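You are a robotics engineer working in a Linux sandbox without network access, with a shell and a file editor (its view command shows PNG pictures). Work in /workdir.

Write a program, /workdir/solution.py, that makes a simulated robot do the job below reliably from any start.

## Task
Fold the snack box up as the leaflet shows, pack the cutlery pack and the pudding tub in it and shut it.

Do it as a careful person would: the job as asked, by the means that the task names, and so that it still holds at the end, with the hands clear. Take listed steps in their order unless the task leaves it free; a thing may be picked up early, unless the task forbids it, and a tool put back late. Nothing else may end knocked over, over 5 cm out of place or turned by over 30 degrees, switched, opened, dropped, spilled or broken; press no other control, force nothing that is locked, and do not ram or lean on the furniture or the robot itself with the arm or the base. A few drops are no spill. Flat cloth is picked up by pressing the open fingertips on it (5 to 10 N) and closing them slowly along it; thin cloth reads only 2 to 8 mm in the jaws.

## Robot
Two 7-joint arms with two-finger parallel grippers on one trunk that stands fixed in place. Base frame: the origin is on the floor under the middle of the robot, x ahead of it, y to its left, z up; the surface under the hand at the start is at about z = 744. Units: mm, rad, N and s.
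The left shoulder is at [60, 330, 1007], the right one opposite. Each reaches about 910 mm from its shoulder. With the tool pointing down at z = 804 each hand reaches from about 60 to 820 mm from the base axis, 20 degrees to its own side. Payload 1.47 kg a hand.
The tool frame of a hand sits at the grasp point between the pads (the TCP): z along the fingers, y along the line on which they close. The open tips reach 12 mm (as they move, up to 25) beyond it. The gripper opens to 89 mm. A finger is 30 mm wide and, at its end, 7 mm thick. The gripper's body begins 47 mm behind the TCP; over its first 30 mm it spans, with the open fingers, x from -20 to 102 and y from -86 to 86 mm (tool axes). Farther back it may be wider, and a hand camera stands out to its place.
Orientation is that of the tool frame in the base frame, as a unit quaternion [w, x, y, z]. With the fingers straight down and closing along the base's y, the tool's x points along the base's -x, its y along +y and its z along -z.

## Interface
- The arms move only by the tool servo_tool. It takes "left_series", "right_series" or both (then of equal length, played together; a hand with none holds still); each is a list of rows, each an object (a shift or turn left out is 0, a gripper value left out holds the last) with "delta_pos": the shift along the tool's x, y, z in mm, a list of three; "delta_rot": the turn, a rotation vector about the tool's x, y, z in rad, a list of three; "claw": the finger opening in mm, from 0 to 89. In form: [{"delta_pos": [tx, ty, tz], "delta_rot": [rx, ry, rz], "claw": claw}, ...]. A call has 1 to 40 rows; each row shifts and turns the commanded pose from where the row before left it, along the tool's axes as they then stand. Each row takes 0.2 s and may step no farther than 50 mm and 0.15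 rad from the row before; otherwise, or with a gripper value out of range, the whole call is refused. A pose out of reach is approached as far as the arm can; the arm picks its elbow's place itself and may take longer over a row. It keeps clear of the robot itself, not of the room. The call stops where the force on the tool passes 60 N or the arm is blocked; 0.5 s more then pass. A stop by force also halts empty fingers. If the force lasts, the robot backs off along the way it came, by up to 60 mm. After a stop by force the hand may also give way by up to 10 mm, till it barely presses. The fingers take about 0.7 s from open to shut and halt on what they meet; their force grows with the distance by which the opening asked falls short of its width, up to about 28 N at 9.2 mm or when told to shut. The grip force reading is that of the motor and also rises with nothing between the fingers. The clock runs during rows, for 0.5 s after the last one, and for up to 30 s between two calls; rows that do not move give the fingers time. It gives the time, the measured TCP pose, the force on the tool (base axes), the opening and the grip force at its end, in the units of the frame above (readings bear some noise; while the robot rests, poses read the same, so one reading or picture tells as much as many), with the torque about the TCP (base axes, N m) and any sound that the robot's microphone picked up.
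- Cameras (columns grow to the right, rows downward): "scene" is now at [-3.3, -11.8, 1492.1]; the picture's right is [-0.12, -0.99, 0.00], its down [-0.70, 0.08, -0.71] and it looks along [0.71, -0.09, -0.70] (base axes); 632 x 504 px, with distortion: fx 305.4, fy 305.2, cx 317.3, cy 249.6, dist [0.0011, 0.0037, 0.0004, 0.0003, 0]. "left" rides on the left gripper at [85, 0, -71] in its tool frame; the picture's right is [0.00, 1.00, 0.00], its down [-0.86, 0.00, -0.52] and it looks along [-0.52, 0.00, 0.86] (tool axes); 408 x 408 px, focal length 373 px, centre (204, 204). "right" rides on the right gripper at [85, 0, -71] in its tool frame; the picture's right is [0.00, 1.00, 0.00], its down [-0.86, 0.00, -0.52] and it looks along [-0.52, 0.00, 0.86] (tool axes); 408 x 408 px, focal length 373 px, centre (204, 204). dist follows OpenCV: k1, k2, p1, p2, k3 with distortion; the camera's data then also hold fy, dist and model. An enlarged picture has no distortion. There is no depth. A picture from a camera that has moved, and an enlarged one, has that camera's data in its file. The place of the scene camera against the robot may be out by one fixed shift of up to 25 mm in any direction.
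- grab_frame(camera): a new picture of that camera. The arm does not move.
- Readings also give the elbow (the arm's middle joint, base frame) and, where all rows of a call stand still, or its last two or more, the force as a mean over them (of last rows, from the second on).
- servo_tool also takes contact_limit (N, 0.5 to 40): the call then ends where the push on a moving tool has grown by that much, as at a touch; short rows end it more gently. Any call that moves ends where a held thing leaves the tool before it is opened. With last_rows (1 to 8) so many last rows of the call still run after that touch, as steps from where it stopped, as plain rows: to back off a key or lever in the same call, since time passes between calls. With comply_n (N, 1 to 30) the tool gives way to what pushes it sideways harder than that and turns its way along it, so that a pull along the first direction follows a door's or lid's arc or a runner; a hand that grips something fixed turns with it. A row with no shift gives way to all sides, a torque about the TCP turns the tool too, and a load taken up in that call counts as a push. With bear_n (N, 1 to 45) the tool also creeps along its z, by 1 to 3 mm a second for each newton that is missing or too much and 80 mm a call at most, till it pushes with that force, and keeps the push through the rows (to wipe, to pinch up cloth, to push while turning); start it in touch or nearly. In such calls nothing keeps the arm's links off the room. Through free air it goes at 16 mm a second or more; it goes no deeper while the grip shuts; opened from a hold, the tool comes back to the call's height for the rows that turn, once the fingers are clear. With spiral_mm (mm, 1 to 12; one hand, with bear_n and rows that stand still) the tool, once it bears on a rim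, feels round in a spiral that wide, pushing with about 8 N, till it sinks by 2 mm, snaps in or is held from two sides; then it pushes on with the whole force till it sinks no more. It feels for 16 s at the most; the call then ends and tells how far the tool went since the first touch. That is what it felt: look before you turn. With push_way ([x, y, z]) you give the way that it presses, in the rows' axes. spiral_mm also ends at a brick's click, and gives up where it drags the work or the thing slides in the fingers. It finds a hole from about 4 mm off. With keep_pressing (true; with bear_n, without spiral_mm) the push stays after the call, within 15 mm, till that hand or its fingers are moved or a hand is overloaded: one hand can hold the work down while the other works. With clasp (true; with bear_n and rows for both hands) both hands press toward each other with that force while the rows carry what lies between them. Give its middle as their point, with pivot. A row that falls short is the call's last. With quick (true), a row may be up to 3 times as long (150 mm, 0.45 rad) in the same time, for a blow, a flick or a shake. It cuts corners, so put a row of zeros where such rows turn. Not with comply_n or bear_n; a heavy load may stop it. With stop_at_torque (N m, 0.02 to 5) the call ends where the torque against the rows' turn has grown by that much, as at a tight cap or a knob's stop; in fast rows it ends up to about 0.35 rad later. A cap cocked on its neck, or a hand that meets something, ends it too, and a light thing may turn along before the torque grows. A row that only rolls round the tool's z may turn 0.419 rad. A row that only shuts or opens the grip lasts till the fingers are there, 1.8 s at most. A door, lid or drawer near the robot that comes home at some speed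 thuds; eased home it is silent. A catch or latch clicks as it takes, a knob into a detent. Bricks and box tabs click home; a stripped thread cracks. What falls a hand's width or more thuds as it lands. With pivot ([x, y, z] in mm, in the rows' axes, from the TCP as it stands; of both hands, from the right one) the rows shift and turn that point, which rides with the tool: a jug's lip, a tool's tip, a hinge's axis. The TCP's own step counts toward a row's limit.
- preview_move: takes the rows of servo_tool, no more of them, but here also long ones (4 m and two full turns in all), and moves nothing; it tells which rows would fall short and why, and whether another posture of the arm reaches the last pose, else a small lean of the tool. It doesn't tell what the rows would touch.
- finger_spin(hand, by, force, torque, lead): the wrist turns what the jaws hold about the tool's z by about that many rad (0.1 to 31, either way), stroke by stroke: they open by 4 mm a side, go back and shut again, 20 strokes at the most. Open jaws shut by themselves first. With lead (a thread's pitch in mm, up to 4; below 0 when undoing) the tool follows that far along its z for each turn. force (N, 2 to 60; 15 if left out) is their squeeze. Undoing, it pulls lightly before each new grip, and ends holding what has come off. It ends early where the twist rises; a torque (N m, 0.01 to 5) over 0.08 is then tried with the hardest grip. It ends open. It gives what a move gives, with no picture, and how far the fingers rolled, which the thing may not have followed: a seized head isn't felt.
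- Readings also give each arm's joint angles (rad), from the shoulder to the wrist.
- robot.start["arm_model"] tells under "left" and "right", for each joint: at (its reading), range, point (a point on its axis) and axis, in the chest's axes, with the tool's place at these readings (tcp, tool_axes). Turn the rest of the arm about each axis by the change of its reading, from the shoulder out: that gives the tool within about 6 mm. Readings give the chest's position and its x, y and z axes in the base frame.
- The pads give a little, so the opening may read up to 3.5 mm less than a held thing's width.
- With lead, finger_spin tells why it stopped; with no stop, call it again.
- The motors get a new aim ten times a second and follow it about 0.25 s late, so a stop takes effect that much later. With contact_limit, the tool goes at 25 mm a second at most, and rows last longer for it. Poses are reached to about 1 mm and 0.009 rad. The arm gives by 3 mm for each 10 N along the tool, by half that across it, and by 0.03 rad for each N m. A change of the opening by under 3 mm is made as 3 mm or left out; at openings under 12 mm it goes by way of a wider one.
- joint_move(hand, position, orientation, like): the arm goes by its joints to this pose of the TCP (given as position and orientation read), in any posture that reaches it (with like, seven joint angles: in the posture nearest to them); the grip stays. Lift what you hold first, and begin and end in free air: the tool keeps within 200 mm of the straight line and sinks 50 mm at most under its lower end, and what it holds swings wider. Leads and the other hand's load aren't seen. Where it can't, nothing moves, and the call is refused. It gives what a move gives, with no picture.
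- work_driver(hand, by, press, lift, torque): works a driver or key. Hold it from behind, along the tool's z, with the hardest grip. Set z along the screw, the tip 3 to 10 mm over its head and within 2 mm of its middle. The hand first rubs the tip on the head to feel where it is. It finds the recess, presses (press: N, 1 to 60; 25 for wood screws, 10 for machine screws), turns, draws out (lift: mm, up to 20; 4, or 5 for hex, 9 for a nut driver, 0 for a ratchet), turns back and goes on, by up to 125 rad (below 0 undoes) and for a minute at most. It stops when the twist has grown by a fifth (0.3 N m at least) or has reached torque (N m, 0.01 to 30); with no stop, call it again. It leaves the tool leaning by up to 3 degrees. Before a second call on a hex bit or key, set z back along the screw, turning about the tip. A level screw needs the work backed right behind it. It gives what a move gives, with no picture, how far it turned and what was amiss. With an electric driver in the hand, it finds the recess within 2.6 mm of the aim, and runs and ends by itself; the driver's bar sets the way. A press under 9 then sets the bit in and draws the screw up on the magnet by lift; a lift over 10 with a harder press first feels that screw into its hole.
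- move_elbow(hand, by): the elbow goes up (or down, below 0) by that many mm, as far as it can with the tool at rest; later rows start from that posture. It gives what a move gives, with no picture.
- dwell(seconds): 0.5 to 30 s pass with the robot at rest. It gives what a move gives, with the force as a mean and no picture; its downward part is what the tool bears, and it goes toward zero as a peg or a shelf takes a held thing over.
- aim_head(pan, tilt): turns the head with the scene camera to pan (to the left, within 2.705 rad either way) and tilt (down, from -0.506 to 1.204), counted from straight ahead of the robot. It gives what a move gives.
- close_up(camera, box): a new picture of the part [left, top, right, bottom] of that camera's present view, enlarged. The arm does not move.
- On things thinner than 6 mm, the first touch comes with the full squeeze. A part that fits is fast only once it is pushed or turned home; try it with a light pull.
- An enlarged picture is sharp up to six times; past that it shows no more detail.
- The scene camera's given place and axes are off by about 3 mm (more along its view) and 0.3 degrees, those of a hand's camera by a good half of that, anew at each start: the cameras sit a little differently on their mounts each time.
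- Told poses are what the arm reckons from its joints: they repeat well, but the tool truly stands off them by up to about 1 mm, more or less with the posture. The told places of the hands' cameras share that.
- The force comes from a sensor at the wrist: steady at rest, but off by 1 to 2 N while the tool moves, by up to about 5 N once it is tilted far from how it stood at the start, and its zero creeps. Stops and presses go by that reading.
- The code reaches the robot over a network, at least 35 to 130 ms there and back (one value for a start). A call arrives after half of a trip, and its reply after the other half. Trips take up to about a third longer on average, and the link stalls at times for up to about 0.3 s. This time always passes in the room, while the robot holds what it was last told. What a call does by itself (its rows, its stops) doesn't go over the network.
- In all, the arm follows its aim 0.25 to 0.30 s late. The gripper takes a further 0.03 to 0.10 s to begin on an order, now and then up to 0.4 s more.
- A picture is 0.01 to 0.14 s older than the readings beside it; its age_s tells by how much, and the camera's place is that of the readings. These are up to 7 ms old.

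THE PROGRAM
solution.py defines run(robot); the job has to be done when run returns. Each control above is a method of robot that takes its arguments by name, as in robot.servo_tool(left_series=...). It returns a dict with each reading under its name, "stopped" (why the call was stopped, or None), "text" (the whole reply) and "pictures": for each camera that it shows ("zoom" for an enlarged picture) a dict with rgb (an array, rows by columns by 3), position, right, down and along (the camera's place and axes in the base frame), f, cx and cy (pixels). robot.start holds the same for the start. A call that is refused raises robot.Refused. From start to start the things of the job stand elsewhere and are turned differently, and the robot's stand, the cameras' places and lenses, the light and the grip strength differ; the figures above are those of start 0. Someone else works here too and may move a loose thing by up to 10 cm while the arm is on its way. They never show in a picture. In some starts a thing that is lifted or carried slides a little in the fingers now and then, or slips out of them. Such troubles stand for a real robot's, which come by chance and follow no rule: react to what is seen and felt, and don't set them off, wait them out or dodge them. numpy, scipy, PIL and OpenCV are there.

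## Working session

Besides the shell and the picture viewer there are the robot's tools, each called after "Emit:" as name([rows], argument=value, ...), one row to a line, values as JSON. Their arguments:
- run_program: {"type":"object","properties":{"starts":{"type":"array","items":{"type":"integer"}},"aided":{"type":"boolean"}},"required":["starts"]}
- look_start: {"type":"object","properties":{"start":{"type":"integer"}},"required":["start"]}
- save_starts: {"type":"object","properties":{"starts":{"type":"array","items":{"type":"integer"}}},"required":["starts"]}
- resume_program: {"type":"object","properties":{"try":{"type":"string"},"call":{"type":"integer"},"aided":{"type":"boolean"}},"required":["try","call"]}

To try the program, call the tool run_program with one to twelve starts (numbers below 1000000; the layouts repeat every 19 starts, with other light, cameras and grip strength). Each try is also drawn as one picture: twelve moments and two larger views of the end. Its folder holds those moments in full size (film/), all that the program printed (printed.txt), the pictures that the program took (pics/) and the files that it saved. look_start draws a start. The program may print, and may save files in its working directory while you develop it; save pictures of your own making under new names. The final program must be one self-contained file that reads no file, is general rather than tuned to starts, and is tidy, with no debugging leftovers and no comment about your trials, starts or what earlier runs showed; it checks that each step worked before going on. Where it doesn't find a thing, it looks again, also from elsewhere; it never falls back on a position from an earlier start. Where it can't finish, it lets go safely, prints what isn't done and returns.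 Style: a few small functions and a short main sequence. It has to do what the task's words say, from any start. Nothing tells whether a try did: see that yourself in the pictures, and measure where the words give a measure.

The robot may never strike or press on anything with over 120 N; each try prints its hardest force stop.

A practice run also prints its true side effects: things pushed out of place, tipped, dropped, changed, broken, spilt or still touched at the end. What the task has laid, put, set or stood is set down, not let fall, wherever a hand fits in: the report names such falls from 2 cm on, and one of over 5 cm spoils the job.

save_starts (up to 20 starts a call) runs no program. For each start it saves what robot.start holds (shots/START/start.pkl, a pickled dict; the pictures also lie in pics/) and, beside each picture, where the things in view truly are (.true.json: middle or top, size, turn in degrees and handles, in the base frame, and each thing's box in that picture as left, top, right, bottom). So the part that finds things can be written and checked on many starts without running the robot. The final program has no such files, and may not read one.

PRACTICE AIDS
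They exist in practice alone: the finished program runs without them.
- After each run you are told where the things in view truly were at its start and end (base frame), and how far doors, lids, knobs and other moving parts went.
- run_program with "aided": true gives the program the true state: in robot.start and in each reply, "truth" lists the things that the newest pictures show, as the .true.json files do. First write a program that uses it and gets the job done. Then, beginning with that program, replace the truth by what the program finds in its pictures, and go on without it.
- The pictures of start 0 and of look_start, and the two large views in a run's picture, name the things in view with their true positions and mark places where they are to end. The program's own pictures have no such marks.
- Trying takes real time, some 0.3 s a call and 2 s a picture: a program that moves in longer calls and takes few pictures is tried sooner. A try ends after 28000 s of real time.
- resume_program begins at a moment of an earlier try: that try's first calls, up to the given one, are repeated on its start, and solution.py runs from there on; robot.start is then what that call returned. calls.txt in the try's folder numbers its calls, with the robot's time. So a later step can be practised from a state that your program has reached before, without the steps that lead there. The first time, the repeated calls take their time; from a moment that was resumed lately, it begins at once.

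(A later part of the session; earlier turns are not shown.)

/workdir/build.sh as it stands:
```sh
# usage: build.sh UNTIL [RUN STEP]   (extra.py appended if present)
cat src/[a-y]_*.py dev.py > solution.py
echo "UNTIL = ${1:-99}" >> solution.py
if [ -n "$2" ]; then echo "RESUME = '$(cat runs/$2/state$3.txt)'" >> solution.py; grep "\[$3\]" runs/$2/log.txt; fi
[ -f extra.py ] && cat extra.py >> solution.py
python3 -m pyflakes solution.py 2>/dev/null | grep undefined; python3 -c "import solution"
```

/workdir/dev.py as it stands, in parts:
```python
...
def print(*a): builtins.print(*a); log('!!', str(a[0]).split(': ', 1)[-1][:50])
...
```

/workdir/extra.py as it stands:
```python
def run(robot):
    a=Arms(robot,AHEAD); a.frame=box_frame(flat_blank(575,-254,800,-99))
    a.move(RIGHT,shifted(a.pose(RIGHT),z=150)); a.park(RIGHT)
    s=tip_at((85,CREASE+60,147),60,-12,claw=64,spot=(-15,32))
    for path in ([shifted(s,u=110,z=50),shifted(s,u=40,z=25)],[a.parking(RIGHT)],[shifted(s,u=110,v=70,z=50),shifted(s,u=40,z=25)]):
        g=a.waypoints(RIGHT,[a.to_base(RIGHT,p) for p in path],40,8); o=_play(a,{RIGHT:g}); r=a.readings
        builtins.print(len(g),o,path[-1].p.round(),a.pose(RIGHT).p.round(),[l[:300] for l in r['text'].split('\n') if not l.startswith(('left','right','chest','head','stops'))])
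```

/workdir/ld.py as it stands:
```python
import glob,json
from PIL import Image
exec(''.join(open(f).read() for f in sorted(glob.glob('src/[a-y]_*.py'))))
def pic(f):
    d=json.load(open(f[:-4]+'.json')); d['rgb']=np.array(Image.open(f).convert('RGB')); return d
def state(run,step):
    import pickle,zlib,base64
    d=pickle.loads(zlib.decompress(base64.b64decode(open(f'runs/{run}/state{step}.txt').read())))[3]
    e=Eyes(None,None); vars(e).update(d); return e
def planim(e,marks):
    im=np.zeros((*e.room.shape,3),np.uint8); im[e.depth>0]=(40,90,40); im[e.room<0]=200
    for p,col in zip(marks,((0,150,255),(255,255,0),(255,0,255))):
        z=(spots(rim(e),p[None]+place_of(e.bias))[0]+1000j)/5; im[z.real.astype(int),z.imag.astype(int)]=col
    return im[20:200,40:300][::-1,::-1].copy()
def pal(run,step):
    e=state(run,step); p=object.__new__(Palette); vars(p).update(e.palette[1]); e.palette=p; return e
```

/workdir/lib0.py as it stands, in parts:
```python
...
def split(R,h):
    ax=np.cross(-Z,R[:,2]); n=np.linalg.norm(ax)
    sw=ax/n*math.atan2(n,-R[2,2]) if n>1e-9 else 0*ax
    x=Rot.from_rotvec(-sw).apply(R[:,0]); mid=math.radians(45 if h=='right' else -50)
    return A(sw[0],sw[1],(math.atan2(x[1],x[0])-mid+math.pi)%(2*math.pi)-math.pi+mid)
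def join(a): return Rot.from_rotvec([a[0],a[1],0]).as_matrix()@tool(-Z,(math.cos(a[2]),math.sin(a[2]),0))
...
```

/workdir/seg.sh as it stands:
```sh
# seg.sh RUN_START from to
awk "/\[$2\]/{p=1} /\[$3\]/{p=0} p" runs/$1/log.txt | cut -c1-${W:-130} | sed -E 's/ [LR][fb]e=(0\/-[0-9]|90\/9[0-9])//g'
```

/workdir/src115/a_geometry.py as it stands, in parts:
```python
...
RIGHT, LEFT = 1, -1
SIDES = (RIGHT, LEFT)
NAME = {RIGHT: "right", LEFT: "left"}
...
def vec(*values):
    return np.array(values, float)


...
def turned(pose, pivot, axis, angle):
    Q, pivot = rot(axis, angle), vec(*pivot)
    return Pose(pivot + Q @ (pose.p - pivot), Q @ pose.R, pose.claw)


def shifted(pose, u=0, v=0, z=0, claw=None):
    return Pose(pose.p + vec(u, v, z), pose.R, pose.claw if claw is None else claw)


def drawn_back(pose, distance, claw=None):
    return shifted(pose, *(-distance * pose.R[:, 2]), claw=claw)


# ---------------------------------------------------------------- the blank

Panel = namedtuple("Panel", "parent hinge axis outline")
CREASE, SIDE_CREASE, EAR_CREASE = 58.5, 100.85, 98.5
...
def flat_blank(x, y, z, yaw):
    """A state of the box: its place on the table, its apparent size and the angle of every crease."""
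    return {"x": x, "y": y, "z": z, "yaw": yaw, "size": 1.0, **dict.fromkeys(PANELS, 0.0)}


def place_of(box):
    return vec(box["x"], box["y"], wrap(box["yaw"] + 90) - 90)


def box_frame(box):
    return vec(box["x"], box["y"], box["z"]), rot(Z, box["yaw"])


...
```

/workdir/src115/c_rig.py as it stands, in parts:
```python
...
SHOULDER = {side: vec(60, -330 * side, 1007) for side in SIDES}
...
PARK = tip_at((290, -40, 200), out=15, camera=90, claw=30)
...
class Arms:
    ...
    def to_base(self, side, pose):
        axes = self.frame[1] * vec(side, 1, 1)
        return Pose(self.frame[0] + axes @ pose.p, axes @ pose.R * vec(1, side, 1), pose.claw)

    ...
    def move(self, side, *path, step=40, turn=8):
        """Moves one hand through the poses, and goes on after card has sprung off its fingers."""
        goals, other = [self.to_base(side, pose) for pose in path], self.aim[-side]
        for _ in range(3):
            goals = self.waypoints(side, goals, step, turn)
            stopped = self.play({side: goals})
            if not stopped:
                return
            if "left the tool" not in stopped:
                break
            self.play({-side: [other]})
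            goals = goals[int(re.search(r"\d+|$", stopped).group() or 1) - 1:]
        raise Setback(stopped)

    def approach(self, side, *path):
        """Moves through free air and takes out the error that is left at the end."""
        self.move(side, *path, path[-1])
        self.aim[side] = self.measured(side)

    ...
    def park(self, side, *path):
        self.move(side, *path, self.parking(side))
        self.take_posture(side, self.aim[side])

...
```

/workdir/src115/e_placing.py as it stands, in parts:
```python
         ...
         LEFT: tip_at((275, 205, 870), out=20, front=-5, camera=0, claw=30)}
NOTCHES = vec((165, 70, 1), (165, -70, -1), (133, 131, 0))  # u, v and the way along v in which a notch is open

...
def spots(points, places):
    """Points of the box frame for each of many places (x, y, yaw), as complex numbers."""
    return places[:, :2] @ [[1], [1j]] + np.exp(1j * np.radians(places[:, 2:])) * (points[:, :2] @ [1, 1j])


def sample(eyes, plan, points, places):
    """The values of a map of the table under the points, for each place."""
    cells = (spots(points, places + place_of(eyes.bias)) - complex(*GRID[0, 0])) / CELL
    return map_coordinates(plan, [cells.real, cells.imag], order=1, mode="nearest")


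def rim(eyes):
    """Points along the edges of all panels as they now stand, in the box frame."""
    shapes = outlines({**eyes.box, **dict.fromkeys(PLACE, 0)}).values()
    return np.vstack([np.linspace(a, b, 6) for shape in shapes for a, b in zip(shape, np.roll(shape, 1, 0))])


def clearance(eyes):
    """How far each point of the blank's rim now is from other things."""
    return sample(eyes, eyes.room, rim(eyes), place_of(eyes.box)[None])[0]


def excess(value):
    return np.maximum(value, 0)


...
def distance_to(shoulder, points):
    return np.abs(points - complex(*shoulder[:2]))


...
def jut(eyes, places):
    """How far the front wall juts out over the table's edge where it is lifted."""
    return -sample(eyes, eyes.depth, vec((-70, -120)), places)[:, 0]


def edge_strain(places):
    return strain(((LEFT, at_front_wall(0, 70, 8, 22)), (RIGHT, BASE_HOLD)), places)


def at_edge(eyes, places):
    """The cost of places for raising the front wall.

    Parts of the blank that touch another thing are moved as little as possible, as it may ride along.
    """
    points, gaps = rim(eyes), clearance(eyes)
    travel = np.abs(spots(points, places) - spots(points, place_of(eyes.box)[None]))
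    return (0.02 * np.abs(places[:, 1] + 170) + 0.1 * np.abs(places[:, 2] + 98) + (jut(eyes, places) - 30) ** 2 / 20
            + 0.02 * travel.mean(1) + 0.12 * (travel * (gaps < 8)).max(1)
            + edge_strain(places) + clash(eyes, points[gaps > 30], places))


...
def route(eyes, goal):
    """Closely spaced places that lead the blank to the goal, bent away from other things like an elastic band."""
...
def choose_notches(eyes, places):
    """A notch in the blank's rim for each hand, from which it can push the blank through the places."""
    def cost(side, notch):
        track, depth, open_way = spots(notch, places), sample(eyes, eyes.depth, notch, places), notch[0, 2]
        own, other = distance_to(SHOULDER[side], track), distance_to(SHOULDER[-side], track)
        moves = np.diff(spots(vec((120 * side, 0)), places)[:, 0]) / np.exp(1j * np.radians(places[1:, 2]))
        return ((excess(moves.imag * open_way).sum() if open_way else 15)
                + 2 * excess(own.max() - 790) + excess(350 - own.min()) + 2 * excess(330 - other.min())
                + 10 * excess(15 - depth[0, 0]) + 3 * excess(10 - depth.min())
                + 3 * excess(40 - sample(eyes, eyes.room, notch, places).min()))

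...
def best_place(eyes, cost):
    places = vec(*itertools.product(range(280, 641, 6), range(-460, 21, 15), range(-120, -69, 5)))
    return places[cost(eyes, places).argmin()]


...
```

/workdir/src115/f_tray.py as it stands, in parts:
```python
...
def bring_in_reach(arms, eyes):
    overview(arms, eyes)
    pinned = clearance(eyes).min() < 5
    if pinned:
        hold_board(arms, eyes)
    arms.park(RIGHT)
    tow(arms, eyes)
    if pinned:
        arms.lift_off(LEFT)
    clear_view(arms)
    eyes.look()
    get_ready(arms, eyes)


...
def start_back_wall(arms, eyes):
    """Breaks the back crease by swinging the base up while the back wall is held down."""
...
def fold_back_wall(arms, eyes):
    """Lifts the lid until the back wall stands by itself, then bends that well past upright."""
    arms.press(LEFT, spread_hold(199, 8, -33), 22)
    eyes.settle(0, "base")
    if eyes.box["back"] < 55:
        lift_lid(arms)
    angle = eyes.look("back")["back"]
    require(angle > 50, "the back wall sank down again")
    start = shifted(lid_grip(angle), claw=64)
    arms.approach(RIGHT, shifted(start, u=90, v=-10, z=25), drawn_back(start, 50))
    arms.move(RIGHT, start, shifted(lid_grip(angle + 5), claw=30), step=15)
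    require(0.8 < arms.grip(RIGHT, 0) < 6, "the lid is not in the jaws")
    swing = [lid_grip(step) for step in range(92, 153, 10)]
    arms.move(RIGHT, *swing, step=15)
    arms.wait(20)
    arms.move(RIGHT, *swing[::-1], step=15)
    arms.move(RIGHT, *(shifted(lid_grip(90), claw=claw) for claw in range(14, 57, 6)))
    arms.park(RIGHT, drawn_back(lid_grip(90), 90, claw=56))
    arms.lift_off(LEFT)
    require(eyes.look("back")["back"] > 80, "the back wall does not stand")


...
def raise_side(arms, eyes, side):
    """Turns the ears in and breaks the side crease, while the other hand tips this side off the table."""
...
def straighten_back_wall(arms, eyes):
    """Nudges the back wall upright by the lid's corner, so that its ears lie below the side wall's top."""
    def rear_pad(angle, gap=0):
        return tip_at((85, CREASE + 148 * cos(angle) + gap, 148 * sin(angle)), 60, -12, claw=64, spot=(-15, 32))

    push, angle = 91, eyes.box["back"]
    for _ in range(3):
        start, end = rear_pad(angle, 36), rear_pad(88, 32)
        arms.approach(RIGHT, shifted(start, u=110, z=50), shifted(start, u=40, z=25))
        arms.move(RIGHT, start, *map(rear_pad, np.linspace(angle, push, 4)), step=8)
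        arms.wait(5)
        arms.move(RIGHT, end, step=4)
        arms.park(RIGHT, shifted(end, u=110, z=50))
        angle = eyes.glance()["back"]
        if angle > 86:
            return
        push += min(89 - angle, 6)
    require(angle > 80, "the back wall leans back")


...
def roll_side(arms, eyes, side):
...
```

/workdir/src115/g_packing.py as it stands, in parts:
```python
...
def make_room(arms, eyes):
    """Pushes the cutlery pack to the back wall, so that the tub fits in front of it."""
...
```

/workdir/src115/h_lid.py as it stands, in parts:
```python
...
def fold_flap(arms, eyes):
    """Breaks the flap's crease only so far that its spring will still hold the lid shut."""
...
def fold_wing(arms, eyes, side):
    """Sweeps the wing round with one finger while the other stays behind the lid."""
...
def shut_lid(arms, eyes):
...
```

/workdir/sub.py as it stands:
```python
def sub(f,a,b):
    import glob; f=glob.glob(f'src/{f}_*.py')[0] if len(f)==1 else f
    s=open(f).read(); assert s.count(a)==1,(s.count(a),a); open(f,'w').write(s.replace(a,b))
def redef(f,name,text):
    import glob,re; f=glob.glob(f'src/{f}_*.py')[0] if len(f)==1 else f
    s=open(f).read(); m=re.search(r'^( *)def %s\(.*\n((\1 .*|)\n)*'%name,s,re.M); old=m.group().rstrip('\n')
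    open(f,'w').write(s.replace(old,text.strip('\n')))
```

```bash
cd /workdir && rm extra.py && cat > t17.py <<'E'
from ld import *
import ld,sys
ld.require=lambda *a:None
REC=[]
class A(Arms):
    def __init__(s): s.frame=box_frame(flat_blank(0,0,0,0)); s.aim={k:s.to_base(k,PARK) for k in SIDES}; s.clicks=1
    def play(s,series,**k):
        f=sys._getframe(1)
        while f.f_code.co_name in vars(Arms): f=f.f_back
        for side,ps in series.items():
            for p in ps: REC.append((PH,f'{NAME[side][0]}:{f.f_code.co_name}+{f.f_lineno-f.f_code.co_firstlineno}',side,p))
            s.aim[side]=ps[-1]
    def waypoints(s,side,goals,*a): return goals
    def measured(s,side): return s.aim[side]
    def force(s,side): return vec(0,0,0)
    def call(s,*a,**k): pass
    def reading(s,*a): return 2
    def parking(s,side): return PARK
    def take_posture(s,*a): pass
    def press(s,side,pose,*a,**k): s.approach(side,shifted(pose,u=15,z=60),pose)
class E:
    box=flat_blank(0,0,0,0)
    def look(s,*a): return {**s.box,'back':58}
    check=look
    def glance(s): return {'back':88}
    def settle(s,*a): pass
    def fit(s,*a,**k): return {'lid':90}
    def hand_evidence(s,*a): return 0,0
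a,e=A(),E(); PH=0; start_back_wall(a,e); fold_back_wall(a,e); PH=1; e.box['back']=84
for sd in SIDES: raise_side(a,e,sd); roll_side(a,e,sd); fold_wing(a,e,sd)
ld.place_in_box=lambda *a:None
make_room(a,e); fold_flap(a,e); shut_lid(a,e)
def reach(side,p,place):
    o,R=box_frame(flat_blank(place[0],place[1],744,place[2])); z=R@p.R[:,2]; w=o+R@p.p-247*z-SHOULDER[side]; al=w@z
    return math.hypot(al,math.sqrt(w@w-al*al)-76)
def show(ph,place):
    m={}
    for q,n,side,p in REC:
        if q==ph: m[n]=max(m.get(n,0),round(reach(side,p,place)))
    return ' '.join(f'{n}={v}' for n,v in sorted(m.items(),key=lambda x:-x[1])[:5] if v>632)
if __name__=='__main__':
  seen=set()
  for d in sorted(glob.glob('runs/0[789]?_*')+glob.glob('runs/115_*'))[::-1]:
    s=int(d.split('start')[1])%19
    if s in seen: continue
    try: e=state(d.split('/')[1],5); assert 'z' in e.bias
    except Exception as x: continue
    seen.add(s); g=best_place(e,in_reach); e.box['back']=86; h=best_place(e,in_reach)
    D=lambda g:(int(sample(e,e.depth,vec((-100,-CREASE),(100,-CREASE)),g[None]).min()),int(sample(e,e.room,rim(e),g[None]).min()))
    print(s,g,show(0,g),'|',h,D(h),show(1,h))
E
python3 t17.py
```

```text
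8 [ 568. -145.  -95.] r:fold_back_wall+9=653 r:start_back_wall+6=641 r:start_back_wall+8=641 r:fold_back_wall+10=633 | [ 568. -160.  -95.] (60, 145) 
6 [ 442. -175. -100.]  | [ 508. -175. -100.] (141, 47) 
9 [ 430. -190. -100.]  | [ 508. -175. -100.] (161, 96) 
18 [ 526. -250.  -95.] r:fold_back_wall+9=656 | [ 520. -250. -100.] (59, 53) 
17 [ 544. -250.  -95.] r:fold_back_wall+9=672 r:fold_back_wall+10=645 r:lift_lid+1=642 | [ 550. -265.  -95.] (52, 44) 
16 [ 550. -250.  -95.] r:fold_back_wall+9=677 r:fold_back_wall+10=651 r:lift_lid+1=647 r:start_back_wall+6=638 r:start_back_wall+8=638 | [ 568. -250.  -95.] (51, 38) 
15 [586. -40. -95.] r:start_back_wall+6=661 r:start_back_wall+8=661 r:fold_back_wall+9=645 r:fold_back_wall+10=633 | [ 604. -115.  -95.] (59, 148) 
12 [ 538. -175.  -95.] r:fold_back_wall+9=635 | [ 538. -190. -100.] (57, 46) 
11 [ 352. -400. -105.]  | [ 394. -340.  -90.] (34, 10) 
0 [ 538. -235.  -95.] r:fold_back_wall+9=659 r:fold_back_wall+10=634 | [ 526. -250. -100.] (56, 44) 
10 [ 454. -190.  -95.]  | [ 454. -190.  -95.] (79, 45) 
4 [ 502. -205. -100.]  | [ 502. -205. -100.] (80, 44) 
1 [ 472. -160. -100.]  | [ 508. -175. -100.] (145, 57) 
14 [ 550. -160.  -95.] r:fold_back_wall+9=641 | [ 556. -160. -100.] (58, 107) 
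13 [ 478. -280. -100.]  | [ 508. -280. -100.] (99, 46) 
7 [ 484. -340.  -95.] r:fold_back_wall+9=676 r:lift_lid+1=641 r:fold_back_wall+10=636 | [ 484. -310. -100.] (59, 44) 
5 [ 544. -265.  -95.] r:fold_back_wall+9=679 r:fold_back_wall+10=652 r:lift_lid+1=649 r:start_back_wall+6=636 r:start_back_wall+8=636 | [ 580. -235.  -95.] (52, 38) 
2 [ 508. -175. -100.]  | [ 508. -175. -100.] (66, 110) 
3 [ 502. -205. -100.]  | [ 502. -205. -100.] (67, 46) 
```

```bash
cd /workdir && for d in runs/115_*; do echo "${d#runs/} $(awk '/\[6\]/{p=1} /\[11\]/{p=0} p' $d/log.txt | grep -oE '\[[0-9]+\]| back[= ][0-9./ ]+|[LR]w=[0-9/-]+' | tr '\n' ' ' | tr -s ' ')"; done | cut -c1-260; for s in 8 15 18; do sh seg.sh 115_start$s 12 15; done
```

```text
115_start0 [6] back=68/67 Rw=0/7 back=86 Rw=0/4 [7] back=85 Rw=0/4 [8] back=67 Rw=0/4 [9] back=69 Rw=0/4 [10] back 87.2 87.0 
115_start11 [6] back=58/56 Rw=0/24 Lw=0/-8 back=84 Rw=0/10 Lw=0/-8 [7] back=84 Rw=0/10 Lw=0/-8 [8] back=64 Rw=0/10 Lw=0/-8 [9] back=66 Rw=0/10 Lw=0/-8 [10] back 86.4 86.4 back=87 Rw=0/10 Lw=0/-8 
115_start12 [6] back=58/58 back=82 [7] back=81 [8] back=62 [9] back=66 [10] back 83.2 83.9 back 84.1 84.3 back 84.3 84.3 back=87 
115_start13 
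115_start15 [6] back=71/70 back=85 [7] back=84 [8] back=65 [9] back=67 [10] back 85.4 85.2 back 86.8 85.7 back=88 
115_start16 [6] back=61/58 back=61 Rw=0/23 back=60/58 back=60 Rw=0/23 back=60/57 back=84 Rw=0/11 [7] back=82 Rw=0/11 [8] back=66 Rw=0/11 [9] back=66 Rw=0/11 [10] back=66 Rw=0/11 back 84.5 85.2 back 85.6 85.6 back 85.6 85.7 back=87 Rw=0/11 
115_start17 [6] back=63/60 back=87 Rw=0/9 [7] back=85 Rw=0/9 [8] back=65 Rw=0/9 [9] back=65 Rw=0/9 [10] back 87.6 87.4 back=87 Rw=0/9 
115_start18 [6] back=63/60 back=84 Rw=0/10 [7] back=83 Rw=0/10 [8] back=66 Rw=0/10 [9] back=64 Rw=0/10 [10] back 85.4 85.7 back 87.1 86.1 back=87 Rw=0/10 
115_start28 [6] back=62/61 back=83 back=83/83 back=83 [7] back=81 [8] back=66 [9] back=67 [10] back 83.9 83.5 back 85.1 83.9 back 85.1 83.9 back=88 
115_start6 [6] back=63/62 back=83 [7] back=81 [8] back=63 [9] back=65 [10] back 85.6 84.3 back 86.4 84.5 
115_start8 [6] back=74/73 back=85 [7] back=84 [8] back=66 [9] back=67 [10] back 86.6 86.1 back=88 
#257 t=631 [12] pack the cutlery pack
  in box None [-504.   61.   17.] 32
  box 566 -158 -93.5 err -0.6 -0.6 0.2 z-0.9 back=90/89
  box 568 -158 -93.6 err -0.7 -0.2 0.1 z-0.9 back=90
  in box [  1. -13.] [  0. -10.  11.] 1
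#297 t=683 [13] make room for the tub
  box 567 -158 -93.8 err -0.7 -0.2 -0.1 z-0.9 back=90
  in box [ 1. 33.] [ 0. 37. 11.] 3
#314 t=718 [14] pack the pudding tub
  in box None [-449.  184.   27.] -56
  box 567 -157 -93.8 err -0.6 -0.1 -0.0 z-0.9 back=90/89
!! the pudding tub is caught on the way in.
  box 568 -158 -93.4 err -0.8 -0.3 0.3 z-0.9 back=90
  in box None [-448.  184.   27.] -57
  box 567 -158 -93.6 err -0.9 -0.3 0.1 z-0.9 back=90/89
  box 568 -158 -93.4 err -0.8 -0.2 -0.0 z-0.9 back=90
  in box [  0. -24.] [ -1. -22.  21.] -57
#263 t=652 [12] pack the cutlery pack
  in box None [-499.  -15.   16.] 68
!! the cutlery pack is not in the jaws.
  in box None [-499.  -14.   16.] 68
  box 605 -115 -94.5 err 1.0 0.1 0.1 z-0.3 back=90/89
  box 606 -115 -94.6 err 0.8 0.1 0.2 z-0.3 back=90
  in box [ -0. -14.] [ -1. -13.  10.] 1
#339 t=742 [13] make room for the tub
  box 606 -116 -94.6 err 1.0 -0.1 -0.1 z-0.3 back=90
  in box [-1. 33.] [-2. 35. 10.] 3
#355 t=776 [14] pack the pudding tub
  in box None [-529.  119.   26.] -20
  box 606 -116 -94.6 err 0.7 -0.1 -0.2 z-0.3 back=90/89
  box 606 -116 -94.6 err 1.0 0.2 -0.1 z-0.3 back=90
  in box [ -0. -10.] [-1. -6. 20.] -31
#287 t=665 [12] pack the cutlery pack
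  in box None [-317.  131.   16.] -89
  stop#301 carry_in+4 stopped in row 5 (left hand): the held thing left the tool; the commanded pose is now the 
  box 524 -246 -98.8 err -0.5 0.2 -0.3 z-0.0 back=90/89
!! the cutlery pack slipped out.
  box 524 -246 -98.8 err -0.5 0.1 -0.2 z-0.0 back=90 Rw=0/10
  in box None [-313.  115.   16.] 83
  stop#328 carry_in+3 stopped in row 4 (left hand): the held thing left the tool; the commanded pose is now the 
  box 524 -246 -98.8 err -0.3 0.2 -0.3 z-0.0 back=90/89
!! the cutlery pack slipped out.
  box 524 -246 -98.8 err -0.5 0.1 -0.2 z-0.0 back=90 Rw=0/10
  in box None [-316.  116.   16.] 84
  box 524 -246 -98.8 err -0.5 0.2 -0.3 z-0.0 back=90/89
  box 524 -246 -99.0 err -0.2 0.2 -0.4 z-0.0 back=88 Rw=0/10
  in box [ -2. -11.] [ -2. -10.  10.] 0
#369 t=785 [13] make room for the tub
  box 524 -246 -98.9 err 0.0 0.2 -0.3 z-0.0 back=88 Rw=0/10
  in box [-3. 34.] [-3. 35. 10.] 2
#387 t=820 [14] pack the pudding tub
  in box None [-397.  243.   26.] 3
  box 524 -246 -98.9 err -0.2 0.2 -0.3 z-0.0 back=88/89
  box 524 -246 -98.5 err 0.0 -0.1 0.1 z-0.0 back=88 Rw=0/10
  in box [ -0. -10.] [ 0. -7. 20.] 10
```

```bash
cd /workdir && for d in runs/10[5-9]_* runs/11[0-4]_*; do echo "${d#runs/} $(cat $d/log.txt | grep -oE '\[[0-9]+\]| back[= ][0-9./ ]+' | tr '\n' ' ' | tr -s ' ')"; done | cut -c1-260; cat pk.py; head -24 runs/114_start36/log.txt | cut -c1-120
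```

```text
105_start19 [6] 
106_start19 [6] 
107_start19 [6] 
108_start19 [6] 
109_start19 [6] back=74/74 back=80 
110_start19 [6] back=73/73 
111_start19 [6] back=93 
112_start19 [6] back=68/69 back=82 
113_start19 [6] back=68/69 back=87 
114_start36 [8] back=68 
def pk(tag,side=RIGHT):
    a,e=CUR; e.close_up(box_frame(e.box)[0] + a.frame[1]@vec(110*side,0,20) + 90 * vec(X, Y, -X, -Y, Z)); T=e.robot.T
    log(tag,'w%.1f'%a.pose(side).claw,np.round(a.force(side),1),np.round(a.force(-side),1),*[T.get(NAME[side]+' '+n,T.get(n,{})).get('now') for n in ('outer wall','wall top','inner wall','front ear','back ear','back wall','front wall')],np.round(true_place(T)-place_of(e.box),1))
#176 t=0 [8] turn the left ears in
tilted [0. 0. 0.] 0.0 [ 0.4  0.1 -0.5] 83.8 0.9 None None -1.0 81.9
in [0. 0. 0.] 0.0 [ 0.4 -0.2 -0.7] 83.8 None 0.5 -6.1 None 81.9
0 [-0. -1.  0.] 0.0 [ 0.1  0.1 -0.9] 83.8 None 0.5 -6.1 None 81.9
1 [ 0. -0. -0.] 0.0 [ 0.2  0.2 -0.7] 85.0 None 0.5 10.7 -1.0 82.0
2 [ 1. -0.  0.] 0.0 [ 0.6  0.7 -0.8] 88.6 None 0.5 30.5 -1.0 82.8
3 [ 0. -1.  0.] 0.0 [ 0.4  0.6 -0.7] 88.6 None 0.5 70.8 -1.0 81.9
4 [1. 0. 1.] 0.0 [ 0.8 -0.3 -0. ] 85.1 0.9 0.5 115.7 -1.0 81.9
5 [ 1. -0.  1.] 0.0 [ 0.5 -0.1 -0.1] 79.5 0.9 0.5 138.9 -1.0 81.9
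6 [1. 0. 0.] 0.0 [ 0.8 -1.  -0.5] 65.4 0.9 0.5 157.8 -1.0 81.8
back [-0. -0.  0.] 0.0 [ 0.  -0.  -0.7] 65.4 None 0.5 95.4 -1.0 81.9
out [1. 0. 1.] 0.0 [ 0.1 -0.2 -0.7] 65.4 None 0.5 95.4 -1.0 81.9
in [0. 0. 0.] 0.0 [ 0.2  0.1 -0.8] 65.4 None None 95.4 -1.0 81.9
0 [-0. -0.  0.] 0.0 [ 0.4  0.4 -0.3] 65.4 None None 95.4 -1.0 81.9
1 [1. 0. 0.] 0.0 [ 0.6 -0.3 -0.7] 65.5 None None 95.4 17.2 81.9
2 [1. 0. 0.] 0.0 [ 0.4 -0.7 -0.9] 65.5 None None 95.4 44.7 81.9
3 [1. 1. 0.] 0.0 [ 0.6  0.  -0.7] 65.5 None 0.5 95.4 72.1 81.9
4 [1. 0. 1.] 0.0 [ 0.8  0.3 -0.6] 65.5 None 0.5 95.4 103.0 81.8
5 [-0. -0.  0.] 0.0 [ 0.6  0.7 -0.7] 65.5 None 0.5 95.4 133.0 81.8
6 [1. 0. 1.] 0.0 [ 0.8  1.2 -0.1] 65.5 None None 95.4 162.1 81.8
back [0. 0. 1.] 0.0 [ 0.6  0.2 -0.9] 65.5 None 0.5 95.4 97.3 81.7
out [0. 1. 1.] 0.0 [ 0.3  0.1 -0.6] 65.5 None 0.5 95.4 97.3 81.7
  box 558 -265 -95.2 err 0.2 -0.9 -0.1 z-0.1 back=68 Rbe=0/-4 Lo=45/44 Lfe=90/97 Lbe=92/95
END #234 t=455
```

```bash
cd /workdir && python3 - <<'E'
from sub import *
sub('a','''

# ---------------------------------------------------------------- the blank''','''

def swung_out(pose, distance):
    """The pose moved out and up, with the wrist swung to the front to spare the arm's reach."""
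    pose = shifted(pose, u=distance, z=0.4 * distance)
    return turned(pose, pose.p, Z, -distance / 5)


# ---------------------------------------------------------------- the blank''')
sub('f',"arms.approach(RIGHT, shifted(start, u=90, v=-10, z=25), drawn_back(start, 50))","arms.approach(RIGHT, swung_out(start, 90), swung_out(start, 45))")
sub('f',"arms.approach(RIGHT, shifted(start, u=110, z=50), shifted(start, u=40, z=25))","arms.approach(RIGHT, swung_out(start, 100), swung_out(start, 45))")
sub('f',"arms.park(RIGHT, shifted(end, u=110, z=50))","arms.park(RIGHT, swung_out(end, 100))")
sub('c','''            if "left the tool" not in stopped:
                break
            self.play({-side: [other]})
            goals = goals[int(re.search(r"\\d+|$", stopped).group() or 1) - 1:]
''','''            if "left the tool" in stopped:
                self.play({-side: [other]})
                goals = goals[int(re.search(r"\\d+|$", stopped).group() or 1) - 1:]
            elif "fell short" in stopped and np.linalg.norm(goals[-1].p - self.aim[side].p) < 90:
                goals = goals[-1:]
            else:
                break
''')
sub('c','"""Moves one hand through the poses, and goes on after card has sprung off its fingers."""','"""Moves one hand through the poses; goes on after card has sprung off the fingers or the arm has lagged."""')
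sub('e',"(gaps < 8)","(gaps < TOUCH)")
sub('e',"clearance(eyes).min() < 5","clearance(eyes).min() < TOUCH")
sub('e',"NOTCHES = vec(","TOUCH = 15\nNOTCHES = vec(")
sub('e',"if open_way else 15)","if open_way else 60)")
sub('e',"+ 2 * excess(own.max() - 790) + excess","+ excess(own.max() - 780) ** 2 / 25 + excess")
E
cat > t15.py <<'E'
from ld import *
seen=set()
for d in sorted(glob.glob('runs/0[789]?_*')+glob.glob('runs/115_*'))[::-1]:
    s=int(d.split('start')[1])%19
    if s in seen and s not in (0,6,7,18): continue
    try: e=state(d.split('/')[1],2); assert 'z' in e.bias
    except Exception as x: continue
    seen.add(s); g=best_place(e,at_edge); r=route(e,g); c=clearance(e)
    print(s,d[5:],place_of(e.box).round(),g,choose_notches(e,r)[:,1],edge_strain(g[None]).round(),jut(e,g[None]).round(),round(c.min()),(c<15).sum())
E
python3 t15.py | sort -n; sed -i "s/e.box\['back'\]=84$/e.box['back']=64/" t17.py; python3 t17.py | grep = | cut -c1-170
```

```text
8 [ 568. -145.  -95.] r:start_back_wall+6=641 r:start_back_wall+8=641 r:fold_back_wall+10=633 | [ 568. -160.  -95.] (60, 145) 
17 [ 544. -250.  -95.] r:fold_back_wall+10=645 r:lift_lid+1=642 | [ 550. -265.  -95.] (52, 44) 
16 [ 550. -250.  -95.] r:fold_back_wall+10=651 r:lift_lid+1=647 r:start_back_wall+6=638 r:start_back_wall+8=638 | [ 568. -250.  -95.] (51, 38) 
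15 [586. -40. -95.] r:start_back_wall+6=661 r:start_back_wall+8=661 r:fold_back_wall+10=633 | [ 604. -115.  -95.] (59, 148) 
0 [ 538. -235.  -95.] r:fold_back_wall+10=634 | [ 526. -250. -100.] (56, 44) 
7 [ 484. -340.  -95.] r:lift_lid+1=641 r:fold_back_wall+10=636 | [ 484. -310. -100.] (59, 44) 
5 [ 544. -265.  -95.] r:fold_back_wall+10=652 r:lift_lid+1=649 r:start_back_wall+6=636 r:start_back_wall+8=636 | [ 580. -235.  -95.] (52, 38) Traceback (most recent call last):
  File "<stdin>", line 30, in <module>
  File "/workdir/sub.py", line 3, in sub
    s=open(f).read(); assert s.count(a)==1,(s.count(a),a); open(f,'w').write(s.replace(a,b))
                             ^^^^^^^^^^^^^
AssertionError: (0, 'clearance(eyes).min() < 5')
Traceback (most recent call last):
  File "/workdir/t15.py", line 8, in <module>
    seen.add(s); g=best_place(e,at_edge); r=route(e,g); c=clearance(e)
                   ~~~~~~~~~~^^^^^^^^^^^
  File "<string>", line 781, in best_place
  File "<string>", line 685, in at_edge
NameError: name 'TOUCH' is not defined
```

```bash
cd /workdir && python3 - <<'E'
from sub import *
sub('f',"clearance(eyes).min() < 5","clearance(eyes).min() < TOUCH")
sub('e',"NOTCHES = vec(","TOUCH = 15\nNOTCHES = vec(")
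sub('e',"if open_way else 15)","if open_way else 60)")
sub('e',"+ 2 * excess(own.max() - 790) + excess","+ excess(own.max() - 780) ** 2 / 25 + excess")
E
python3 t15.py | sort -n
```

```text
0 098_start19 [ 567. -162.  -94.] [ 508. -130. -110.] [ 70. -70.] [0.] [29.] 2 4
0 115_start0 [ 568. -161.  -95.] [ 514. -145. -105.] [ 70. -70.] [0.] [30.] 9 2
1 098_start20 [ 440. -169.  -68.] [ 394. -175.  -95.] [70. 70.] [0.] [30.] 48 0
2 081_start2 [ 510. -139.  -66.] [ 454. -160.  -95.] [70. 70.] [0.] [28.] 40 0
3 098_start22 [ 548. -224. -104.] [ 460. -220. -100.] [70. 70.] [0.] [26.] 8 9
4 098_start23 [ 521. -177.  -95.] [ 448. -160. -110.] [70. 70.] [0.] [27.] 12 2
5 081_start5 [ 549. -378. -106.] [ 538. -265. -100.] [ 70. -70.] [0.] [30.] 80 0
6 071_start6 [428. -80. -77.] [ 352. -100.  -85.] [ 70. -70.] [0.] [31.] -2 26
6 076_start6 [428. -81. -77.] [346. -85. -90.] [ 70. -70.] [0.] [26.] -48 27
6 081_start6 [428. -80. -77.] [346. -70. -90.] [ 70. -70.] [0.] [26.] -48 27
6 115_start6 [428. -80. -77.] [346. -85. -90.] [ 70. -70.] [0.] [26.] -49 27
7 071_start7 [ 557. -280.  -85.] [ 472. -235.  -90.] [70. 70.] [0.] [29.] -4 49
7 076_start7 [ 556. -280.  -85.] [ 478. -250.  -90.] [70. 70.] [0.] [27.] -10 49
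7 081_start7 [ 557. -280.  -85.] [ 478. -250.  -90.] [70. 70.] [0.] [27.] -10 49
8 115_start8 [ 561.  -78. -114.] [ 514. -175.  -90.] [70. 70.] [0.] [28.] 67 0
9 115_start28 [ 438. -169.  -31.] [ 340. -160.  -90.] [70. 70.] [0.] [28.] 42 0
10 098_start29 [ 491. -201.  -93.] [ 400. -175.  -95.] [70. 70.] [0.] [29.] 19 0
11 115_start11 [ 316. -558.  -82.] [ 328. -370. -115.] [ 70. 131.] [1.] [30.] 7 10
12 115_start12 [ 619. -158. -179.] [ 502. -175. -100.] [131. -70.] [0.] [29.] 43 0
13 115_start13 [ 570. -303. -168.] [ 418. -280. -100.] [ 70. -70.] [0.] [30.] 55 0
14 096_start14 [ 592. -205.  -66.] [ 496. -175.  -85.] [70. 70.] [0.] [28.] 38 0
15 115_start15 [567. -64. -82.] [ 550. -160.  -80.] [70. 70.] [0.] [31.] 70 0
16 115_start16 [ 623. -346.  -43.] [ 544. -310.  -75.] [70. 70.] [0.] [30.] -3 14
17 115_start17 [ 594. -289. -127.] [ 520. -250. -100.] [ 70. -70.] [0.] [31.] 42 0
18 096_start18 [ 559. -192. -101.] [ 490. -175. -105.] [70. 70.] [0.] [30.] -4 5
18 098_start37 [ 558. -192. -101.] [ 496. -175. -105.] [70. 70.] [0.] [28.] -5 5
18 115_start18 [ 558. -193. -100.] [ 490. -190. -105.] [70. 70.] [0.] [28.] -7 5
```

```bash
cd /workdir && cat > t18.py <<'E'
from ld import *
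for d in ('098_start19','115_start0','115_start6','115_start8','115_start28','098_start28','076_start9','115_start11','115_start12','115_start13','115_start16','115_start17','115_start18','081_start5'):
    eyes=state(d,2); places=route(eyes,best_place(eyes,at_edge)); o=d
    for side in SIDES:
      for n in NOTCHES:
        notch=(n*(side,1,1))[None]
        track, depth, open_way = spots(notch, places), sample(eyes, eyes.depth, notch, places), notch[0, 2]
        own, other = distance_to(SHOULDER[side], track), distance_to(SHOULDER[-side], track)
        moves = np.diff(spots(vec((120 * side, 0)), places)[:, 0]) / np.exp(1j * np.radians(places[1:, 2]))
        c=dict(o=excess(moves.imag * open_way).sum(),far=excess(own.max() - 780) ** 2 / 25,near=excess(350 - own.min()) + 2 * excess(330 - other.min()),d=10 * excess(15 - depth[0, 0]) + 3 * excess(10 - depth.min()),r=3 * excess(40 - sample(eyes, eyes.room, notch, places).min()))
        o+=' %s%d:'%('RL'[side<0],n[1])+','.join('%s%d'%x for x in c.items() if x[1]>=1)
    print(o)
E
python3 t18.py
```

```text
098_start19 R70: R-70:o98,near17,d47 R131: L70:r70 L-70:o31 L131:
115_start0 R70: R-70:o77,near3 R131: L70:r46 L-70:o34 L131:
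115_start6 R70: R-70:o109,near119,d62 R131: L70:r103 L-70:o55,near19 L131:r33
115_start8 R70:o25 R-70:d254 R131: L70: L-70:o76 L131:
115_start28 R70: R-70:o201,near139,d54 R131: L70:o46 L-70:near114,d152 L131:
098_start28 R70: R-70:o201,near139,d51 R131: L70:o46 L-70:near115,d163 L131:
076_start9 R70: R-70:o195,near111,d1 R131: L70:o32 L-70:near115,d146 L131:
115_start11 R70:near8 R-70:o85,near140 R131: L70:o50,near43,r62 L-70:near303,d21 L131:far83
115_start12 R70:o128 R-70:near29,d131 R131: L70:far713 L-70:o204,far118 L131:far881
115_start13 R70:o26 R-70:o2,near82,d62 R131: L70:far1253 L-70:o261,far166 L131:far1792
115_start16 R70: R-70:o120 R131: L70:o14 L-70:d115 L131:
115_start17 R70: R-70:o26,d24 R131: L70:far311 L-70:o138 L131:far902
115_start18 R70: R-70:o76,near30,d39 R131: L70: L-70:o57 L131:
081_start5 R70: R-70:o23 R131: L70:far91 L-70:o48 L131:far546
```

```bash
cd /workdir && python3 - <<'E'
from sub import *
sub('e',"if open_way else 60)","if open_way else 38)")
sub('e',"+ 3 * excess(40 - sample","+ 4 * excess(40 - sample")
E
sh build.sh
```

```text
(no output)
```

Emit:
run_program(starts=[57,39,40,41,42,43,63,45,67,51,52], aided=true)

```text
start 57: the program ran to its end; ended at 966 s after 433 calls; force stops 0; side effects: none; picture: runs/118_start57/film.png
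truly, at the start (base frame, mm): snack box middle [567.0, -161.0, 745.0], turned -94.0 degrees; cutlery pack middle [766.0, 165.0, 762.0], turned -161.0 degrees; snack box inside top [571.0, -162.0, 746.0], turned -94.0 degrees; pudding tub middle [685.0, 54.0, 772.0], turned 111.0 degrees; snack box right front ear middle [469.0, -279.0, 746.0], turned to -0.0 degrees (shut 90.0, open 0.0); snack box front wall middle [478.0, -154.0, 746.0], turned to -0.0 degrees (shut 90.0, open 0.0); snack box right outer wall middle [556.0, -293.0, 745.0], turned to 0.0 degrees (shut 90.0, open 0.0); snack box right wall top middle [554.0, -326.0, 746.0], turned to -0.0 degrees (shut 90.0, open 0.0); snack box right inner wall middle [551.0, -359.0, 746.0], turned to -0.0 degrees (shut 90.0, open 0.0); snack box left inner wall middle [582.0, 36.0, 745.0], turned to 0.0 degrees (shut 90.0, open 0.0); snack box left front ear middle [489.0, -31.0, 746.0], turned to -0.0 degrees (shut 90.0, open 0.0); snack box left wall top middle [580.0, 3.0, 745.0], turned to -0.1 degrees (shut 90.0, open 0.0); snack box right back ear middle [645.0, -292.0, 745.0], turned to 0.0 degrees (shut 90.0, open 0.0); snack box left outer wall middle [577.0, -30.0, 745.0], turned to -0.0 degrees (shut 90.0, open 0.0); snack box back wall middle [656.0, -168.0, 745.0], turned to 0.1 degrees (shut 90.0, open 0.0); snack box left back ear middle [664.0, -44.0, 745.0], turned to 0.0 degrees (shut 90.0, open 0.0)
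truly, at the end (base frame, mm): snack box middle [526.0, -218.0, 745.0], turned -99.0 degrees; cutlery pack middle [562.0, -223.0, 755.0], turned 84.0 degrees; pudding tub middle [520.0, -220.0, 764.0], turned 127.0 degrees; snack box left wall top middle [541.0, -120.0, 807.0], turned to 88.8 degrees (shut 90.0, open 0.0); snack box right wall top middle [510.0, -316.0, 807.0], turned to 88.8 degrees (shut 90.0, open 0.0); snack box left outer wall middle [541.0, -118.0, 777.0], turned to 89.6 degrees (shut 90.0, open 0.0); snack box right outer wall middle [510.0, -318.0, 777.0], turned to 89.6 degrees (shut 90.0, open 0.0); snack box left inner wall middle [540.0, -123.0, 777.0], turned to 90.5 degrees (shut 90.0, open 0.0); snack box right inner wall middle [511.0, -313.0, 777.0], turned to 90.6 degrees (shut 90.0, open 0.0); snack box right lid wing middle [511.0, -307.0, 782.0], turned to 94.6 degrees (shut 90.0, open 0.0); snack box left lid wing middle [539.0, -129.0, 782.0], turned to 95.7 degrees (shut 90.0, open 0.0); white kitchen board middle [751.0, 114.0, 748.0], turned 112.0 degrees; snack box lid middle [526.0, -218.0, 805.0], turned to 91.0 degrees (shut 90.0, open 0.0); snack box front wall middle [467.0, -209.0, 776.0], turned to 89.4 degrees (shut 90.0, open 0.0); snack box tuck flap middle [469.0, -209.0, 775.0], turned to 88.6 degrees (shut 90.0, open 0.0); snack box back wall middle [583.0, -227.0, 776.0], turned to 91.0 degrees (shut 90.0, open 0.0)
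truly, parts that move: snack box right front ear turns from 90 (shut) to 0 (open) degrees: -0 at the start, -20.7 to 158.9 on the way, 89.8 at the end; snack box front wall turns from 90 (shut) to 0 (open) degrees: -0 at the start, -0 to 146.7 on the way, 89.4 at the end; snack box right outer wall turns from 90 (shut) to 0 (open) degrees: 0 at the start, 0 to 90.6 on the way, 89.6 at the end; snack box right wall top turns from 90 (shut) to 0 (open) degrees: -0 at the start, -0 to 103.1 on the way, 88.8 at the end; snack box right inner wall turns from 90 (shut) to 0 (open) degrees: -0 at the start, -0 to 105.5 on the way, 90.6 at the end; snack box left inner wall turns from 90 (shut) to 0 (open) degrees: 0 at the start, -0.2 to 106.4 on the way, 90.5 at the end; snack box left front ear turns from 90 (shut) to 0 (open) degrees: -0 at the start, -20.7 to 159.6 on the way, 89.5 at the end; snack box left wall top turns from 90 (shut) to 0 (open) degrees: -0.1 at the start, -0.8 to 103.4 on the way, 88.8 at the end

start 39: the program ran to its end; ended at 691 s after 315 calls; force stops 0; side effects: none; picture: runs/118_start39/film.png
truly, at the start (base frame, mm): snack box middle [440.0, -171.0, 742.0], turned -68.0 degrees; cutlery pack middle [669.0, 250.0, 757.0], turned -121.0 degrees; snack box inside top [443.0, -169.0, 743.0], turned -68.0 degrees; pudding tub middle [679.0, 113.0, 767.0], turned 151.0 degrees; snack box front wall middle [357.0, -204.0, 742.0], turned to 0.0 degrees (shut 90.0, open 0.0); snack box back wall middle [523.0, -138.0, 742.0], turned to -0.0 degrees (shut 90.0, open 0.0); snack box right outer wall middle [488.0, -294.0, 742.0], turned to -0.0 degrees (shut 90.0, open 0.0); snack box right front ear middle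 [404.0, -319.0, 742.0], turned to -0.0 degrees (shut 90.0, open 0.0); snack box left outer wall middle [391.0, -48.0, 742.0], turned to -0.0 degrees (shut 90.0, open 0.0); snack box left front ear middle [312.0, -88.0, 742.0], turned to -0.0 degrees (shut 90.0, open 0.0); snack box right back ear middle [567.0, -254.0, 742.0], turned to 0.0 degrees (shut 90.0, open 0.0); snack box right wall top middle [501.0, -324.0, 742.0], turned to -0.0 degrees (shut 90.0, open 0.0); snack box left back ear middle [475.0, -23.0, 742.0], turned to 0.0 degrees (shut 90.0, open 0.0); snack box left wall top middle [379.0, -17.0, 742.0], turned to -0.0 degrees (shut 90.0, open 0.0); snack box right inner wall middle [513.0, -355.0, 742.0], turned to 0.0 degrees (shut 90.0, open 0.0); snack box lid middle [605.0, -105.0, 742.0], turned to -0.0 degrees (shut 90.0, open 0.0)
truly, at the end (base frame, mm): snack box middle [509.0, -176.0, 742.0], turned -99.0 degrees; cutlery pack middle [669.0, 250.0, 757.0], turned -120.0 degrees; snack box inside top [513.0, -177.0, 743.0], turned -99.0 degrees; pudding tub middle [679.0, 113.0, 767.0], turned 151.0 degrees; snack box left lid wing middle [588.0, -72.0, 863.0], turned to 0.5 degrees (shut 90.0, open 0.0); snack box right lid wing middle [545.0, -299.0, 863.0], turned to 11.6 degrees (shut 90.0, open 0.0); snack box left wall top middle [526.0, -79.0, 804.0], turned to 88.5 degrees (shut 90.0, open 0.0); snack box right wall top middle [493.0, -274.0, 804.0], turned to 89.1 degrees (shut 90.0, open 0.0); snack box left outer wall middle [526.0, -77.0, 773.0], turned to 89.6 degrees (shut 90.0, open 0.0); snack box right outer wall middle [493.0, -276.0, 773.0], turned to 89.6 degrees (shut 90.0, open 0.0); snack box left inner wall middle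 [525.0, -82.0, 774.0], turned to 90.8 degrees (shut 90.0, open 0.0); snack box right inner wall middle [494.0, -271.0, 774.0], turned to 90.2 degrees (shut 90.0, open 0.0); white kitchen board middle [687.0, 200.0, 745.0], turned 151.0 degrees; snack box tuck flap middle [570.0, -186.0, 947.0], turned to -0.3 degrees (shut 90.0, open 0.0); snack box lid middle [569.0, -186.0, 861.0], turned to -0.3 degrees (shut 90.0, open 0.0); snack box front wall middle [451.0, -167.0, 773.0], turned to 89.3 degrees (shut 90.0, open 0.0)
truly, parts that move: snack box front wall turns from 90 (shut) to 0 (open) degrees: 0 at the start, 0 to 139.1 on the way, 89.3 at the end; snack box back wall turns from 90 (shut) to 0 (open) degrees: -0 at the start, -0 to 93.7 on the way, 89.4 at the end; snack box right outer wall turns from 90 (shut) to 0 (open) degrees: -0 at the start, -0.6 to 90.5 on the way, 89.6 at the end; snack box right front ear turns from 90 (shut) to 0 (open) degrees: -0 at the start, -3.2 to 158.3 on the way, 89.5 at the end; snack box left outer wall turns from 90 (shut) to 0 (open) degrees: -0 at the start, -1.2 to 90.5 on the way, 89.6 at the end; snack box left front ear turns from 90 (shut) to 0 (open) degrees: -0 at the start, -3.2 to 159.9 on the way, 89.5 at the end; snack box right back ear turns from 90 (shut) to 0 (open) degrees: 0 at the start, -1.3 to 153.4 on the way, 89.5 at the end; snack box right wall top turns from 90 (shut) to 0 (open) degrees: -0 at the start, -0.1 to 103.2 on the way, 89.1 at the end
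Trying to pack the cutlery pack: the cutlery pack is not in the jaws.
Trying to pack the cutlery pack: the cutlery pack is not in the jaws.
Trying to pack the cutlery pack: the cutlery pack is not in the jaws.

start 40: the program ran to its end; ended at 975 s after 426 calls; force stops 0; side effects: none; picture: runs/118_start40/film.png
truly, at the start (base frame, mm): snack box middle [510.0, -139.0, 749.0], turned -66.0 degrees; cutlery pack middle [619.0, 188.0, 764.0], turned -29.0 degrees; snack box inside top [513.0, -138.0, 750.0], turned -66.0 degrees; pudding tub middle [755.0, 202.0, 774.0], turned -117.0 degrees; snack box right outer wall middle [563.0, -260.0, 749.0], turned to -0.0 degrees (shut 90.0, open 0.0); snack box right back ear middle [640.0, -217.0, 749.0], turned to 0.0 degrees (shut 90.0, open 0.0); snack box right wall top middle [577.0, -290.0, 749.0], turned to 0.0 degrees (shut 90.0, open 0.0); snack box right inner wall middle [590.0, -320.0, 749.0], turned to 0.0 degrees (shut 90.0, open 0.0); snack box back wall middle [591.0, -103.0, 749.0], turned to -0.0 degrees (shut 90.0, open 0.0); snack box right front ear middle [480.0, -289.0, 749.0], turned to -0.0 degrees (shut 90.0, open 0.0); snack box right lid wing middle [721.0, -172.0, 749.0], turned to 0.0 degrees (shut 90.0, open 0.0); snack box front wall middle [428.0, -175.0, 749.0], turned to 0.0 degrees (shut 90.0, open 0.0); snack box lid middle [672.0, -67.0, 749.0], turned to -0.0 degrees (shut 90.0, open 0.0); snack box left inner wall middle [429.0, 42.0, 749.0], turned to 0.0 degrees (shut 90.0, open 0.0); snack box left back ear middle [539.0, 10.0, 749.0], turned to 0.0 degrees (shut 90.0, open 0.0); snack box left outer wall middle [456.0, -19.0, 749.0], turned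 to -0.0 degrees (shut 90.0, open 0.0)
truly, at the end (base frame, mm): snack box middle [516.0, -175.0, 749.0], turned -98.0 degrees; cutlery pack middle [554.0, -182.0, 758.0], turned -96.0 degrees; pudding tub middle [512.0, -174.0, 768.0], turned -114.0 degrees; snack box right wall top middle [503.0, -272.0, 811.0], turned to 88.4 degrees (shut 90.0, open 0.0); snack box left wall top middle [529.0, -77.0, 811.0], turned to 88.6 degrees (shut 90.0, open 0.0); snack box right outer wall middle [503.0, -275.0, 780.0], turned to 89.6 degrees (shut 90.0, open 0.0); white kitchen board middle [668.0, 207.0, 752.0], turned -117.0 degrees; snack box left outer wall middle [530.0, -74.0, 780.0], turned to 89.6 degrees (shut 90.0, open 0.0); snack box right inner wall middle [503.0, -270.0, 780.0], turned to 91.0 degrees (shut 90.0, open 0.0); snack box right lid wing middle [503.0, -264.0, 785.0], turned to 95.4 degrees (shut 90.0, open 0.0); snack box left inner wall middle [529.0, -80.0, 780.0], turned to 90.7 degrees (shut 90.0, open 0.0); snack box left lid wing middle [528.0, -85.0, 785.0], turned to 94.8 degrees (shut 90.0, open 0.0); snack box lid middle [516.0, -175.0, 809.0], turned to 91.0 degrees (shut 90.0, open 0.0); snack box front wall middle [458.0, -167.0, 779.0], turned to 89.4 degrees (shut 90.0, open 0.0); snack box tuck flap middle [460.0, -167.0, 779.0], turned to 88.6 degrees (shut 90.0, open 0.0); snack box back wall middle [574.0, -182.0, 780.0], turned to 91.0 degrees (shut 90.0, open 0.0)
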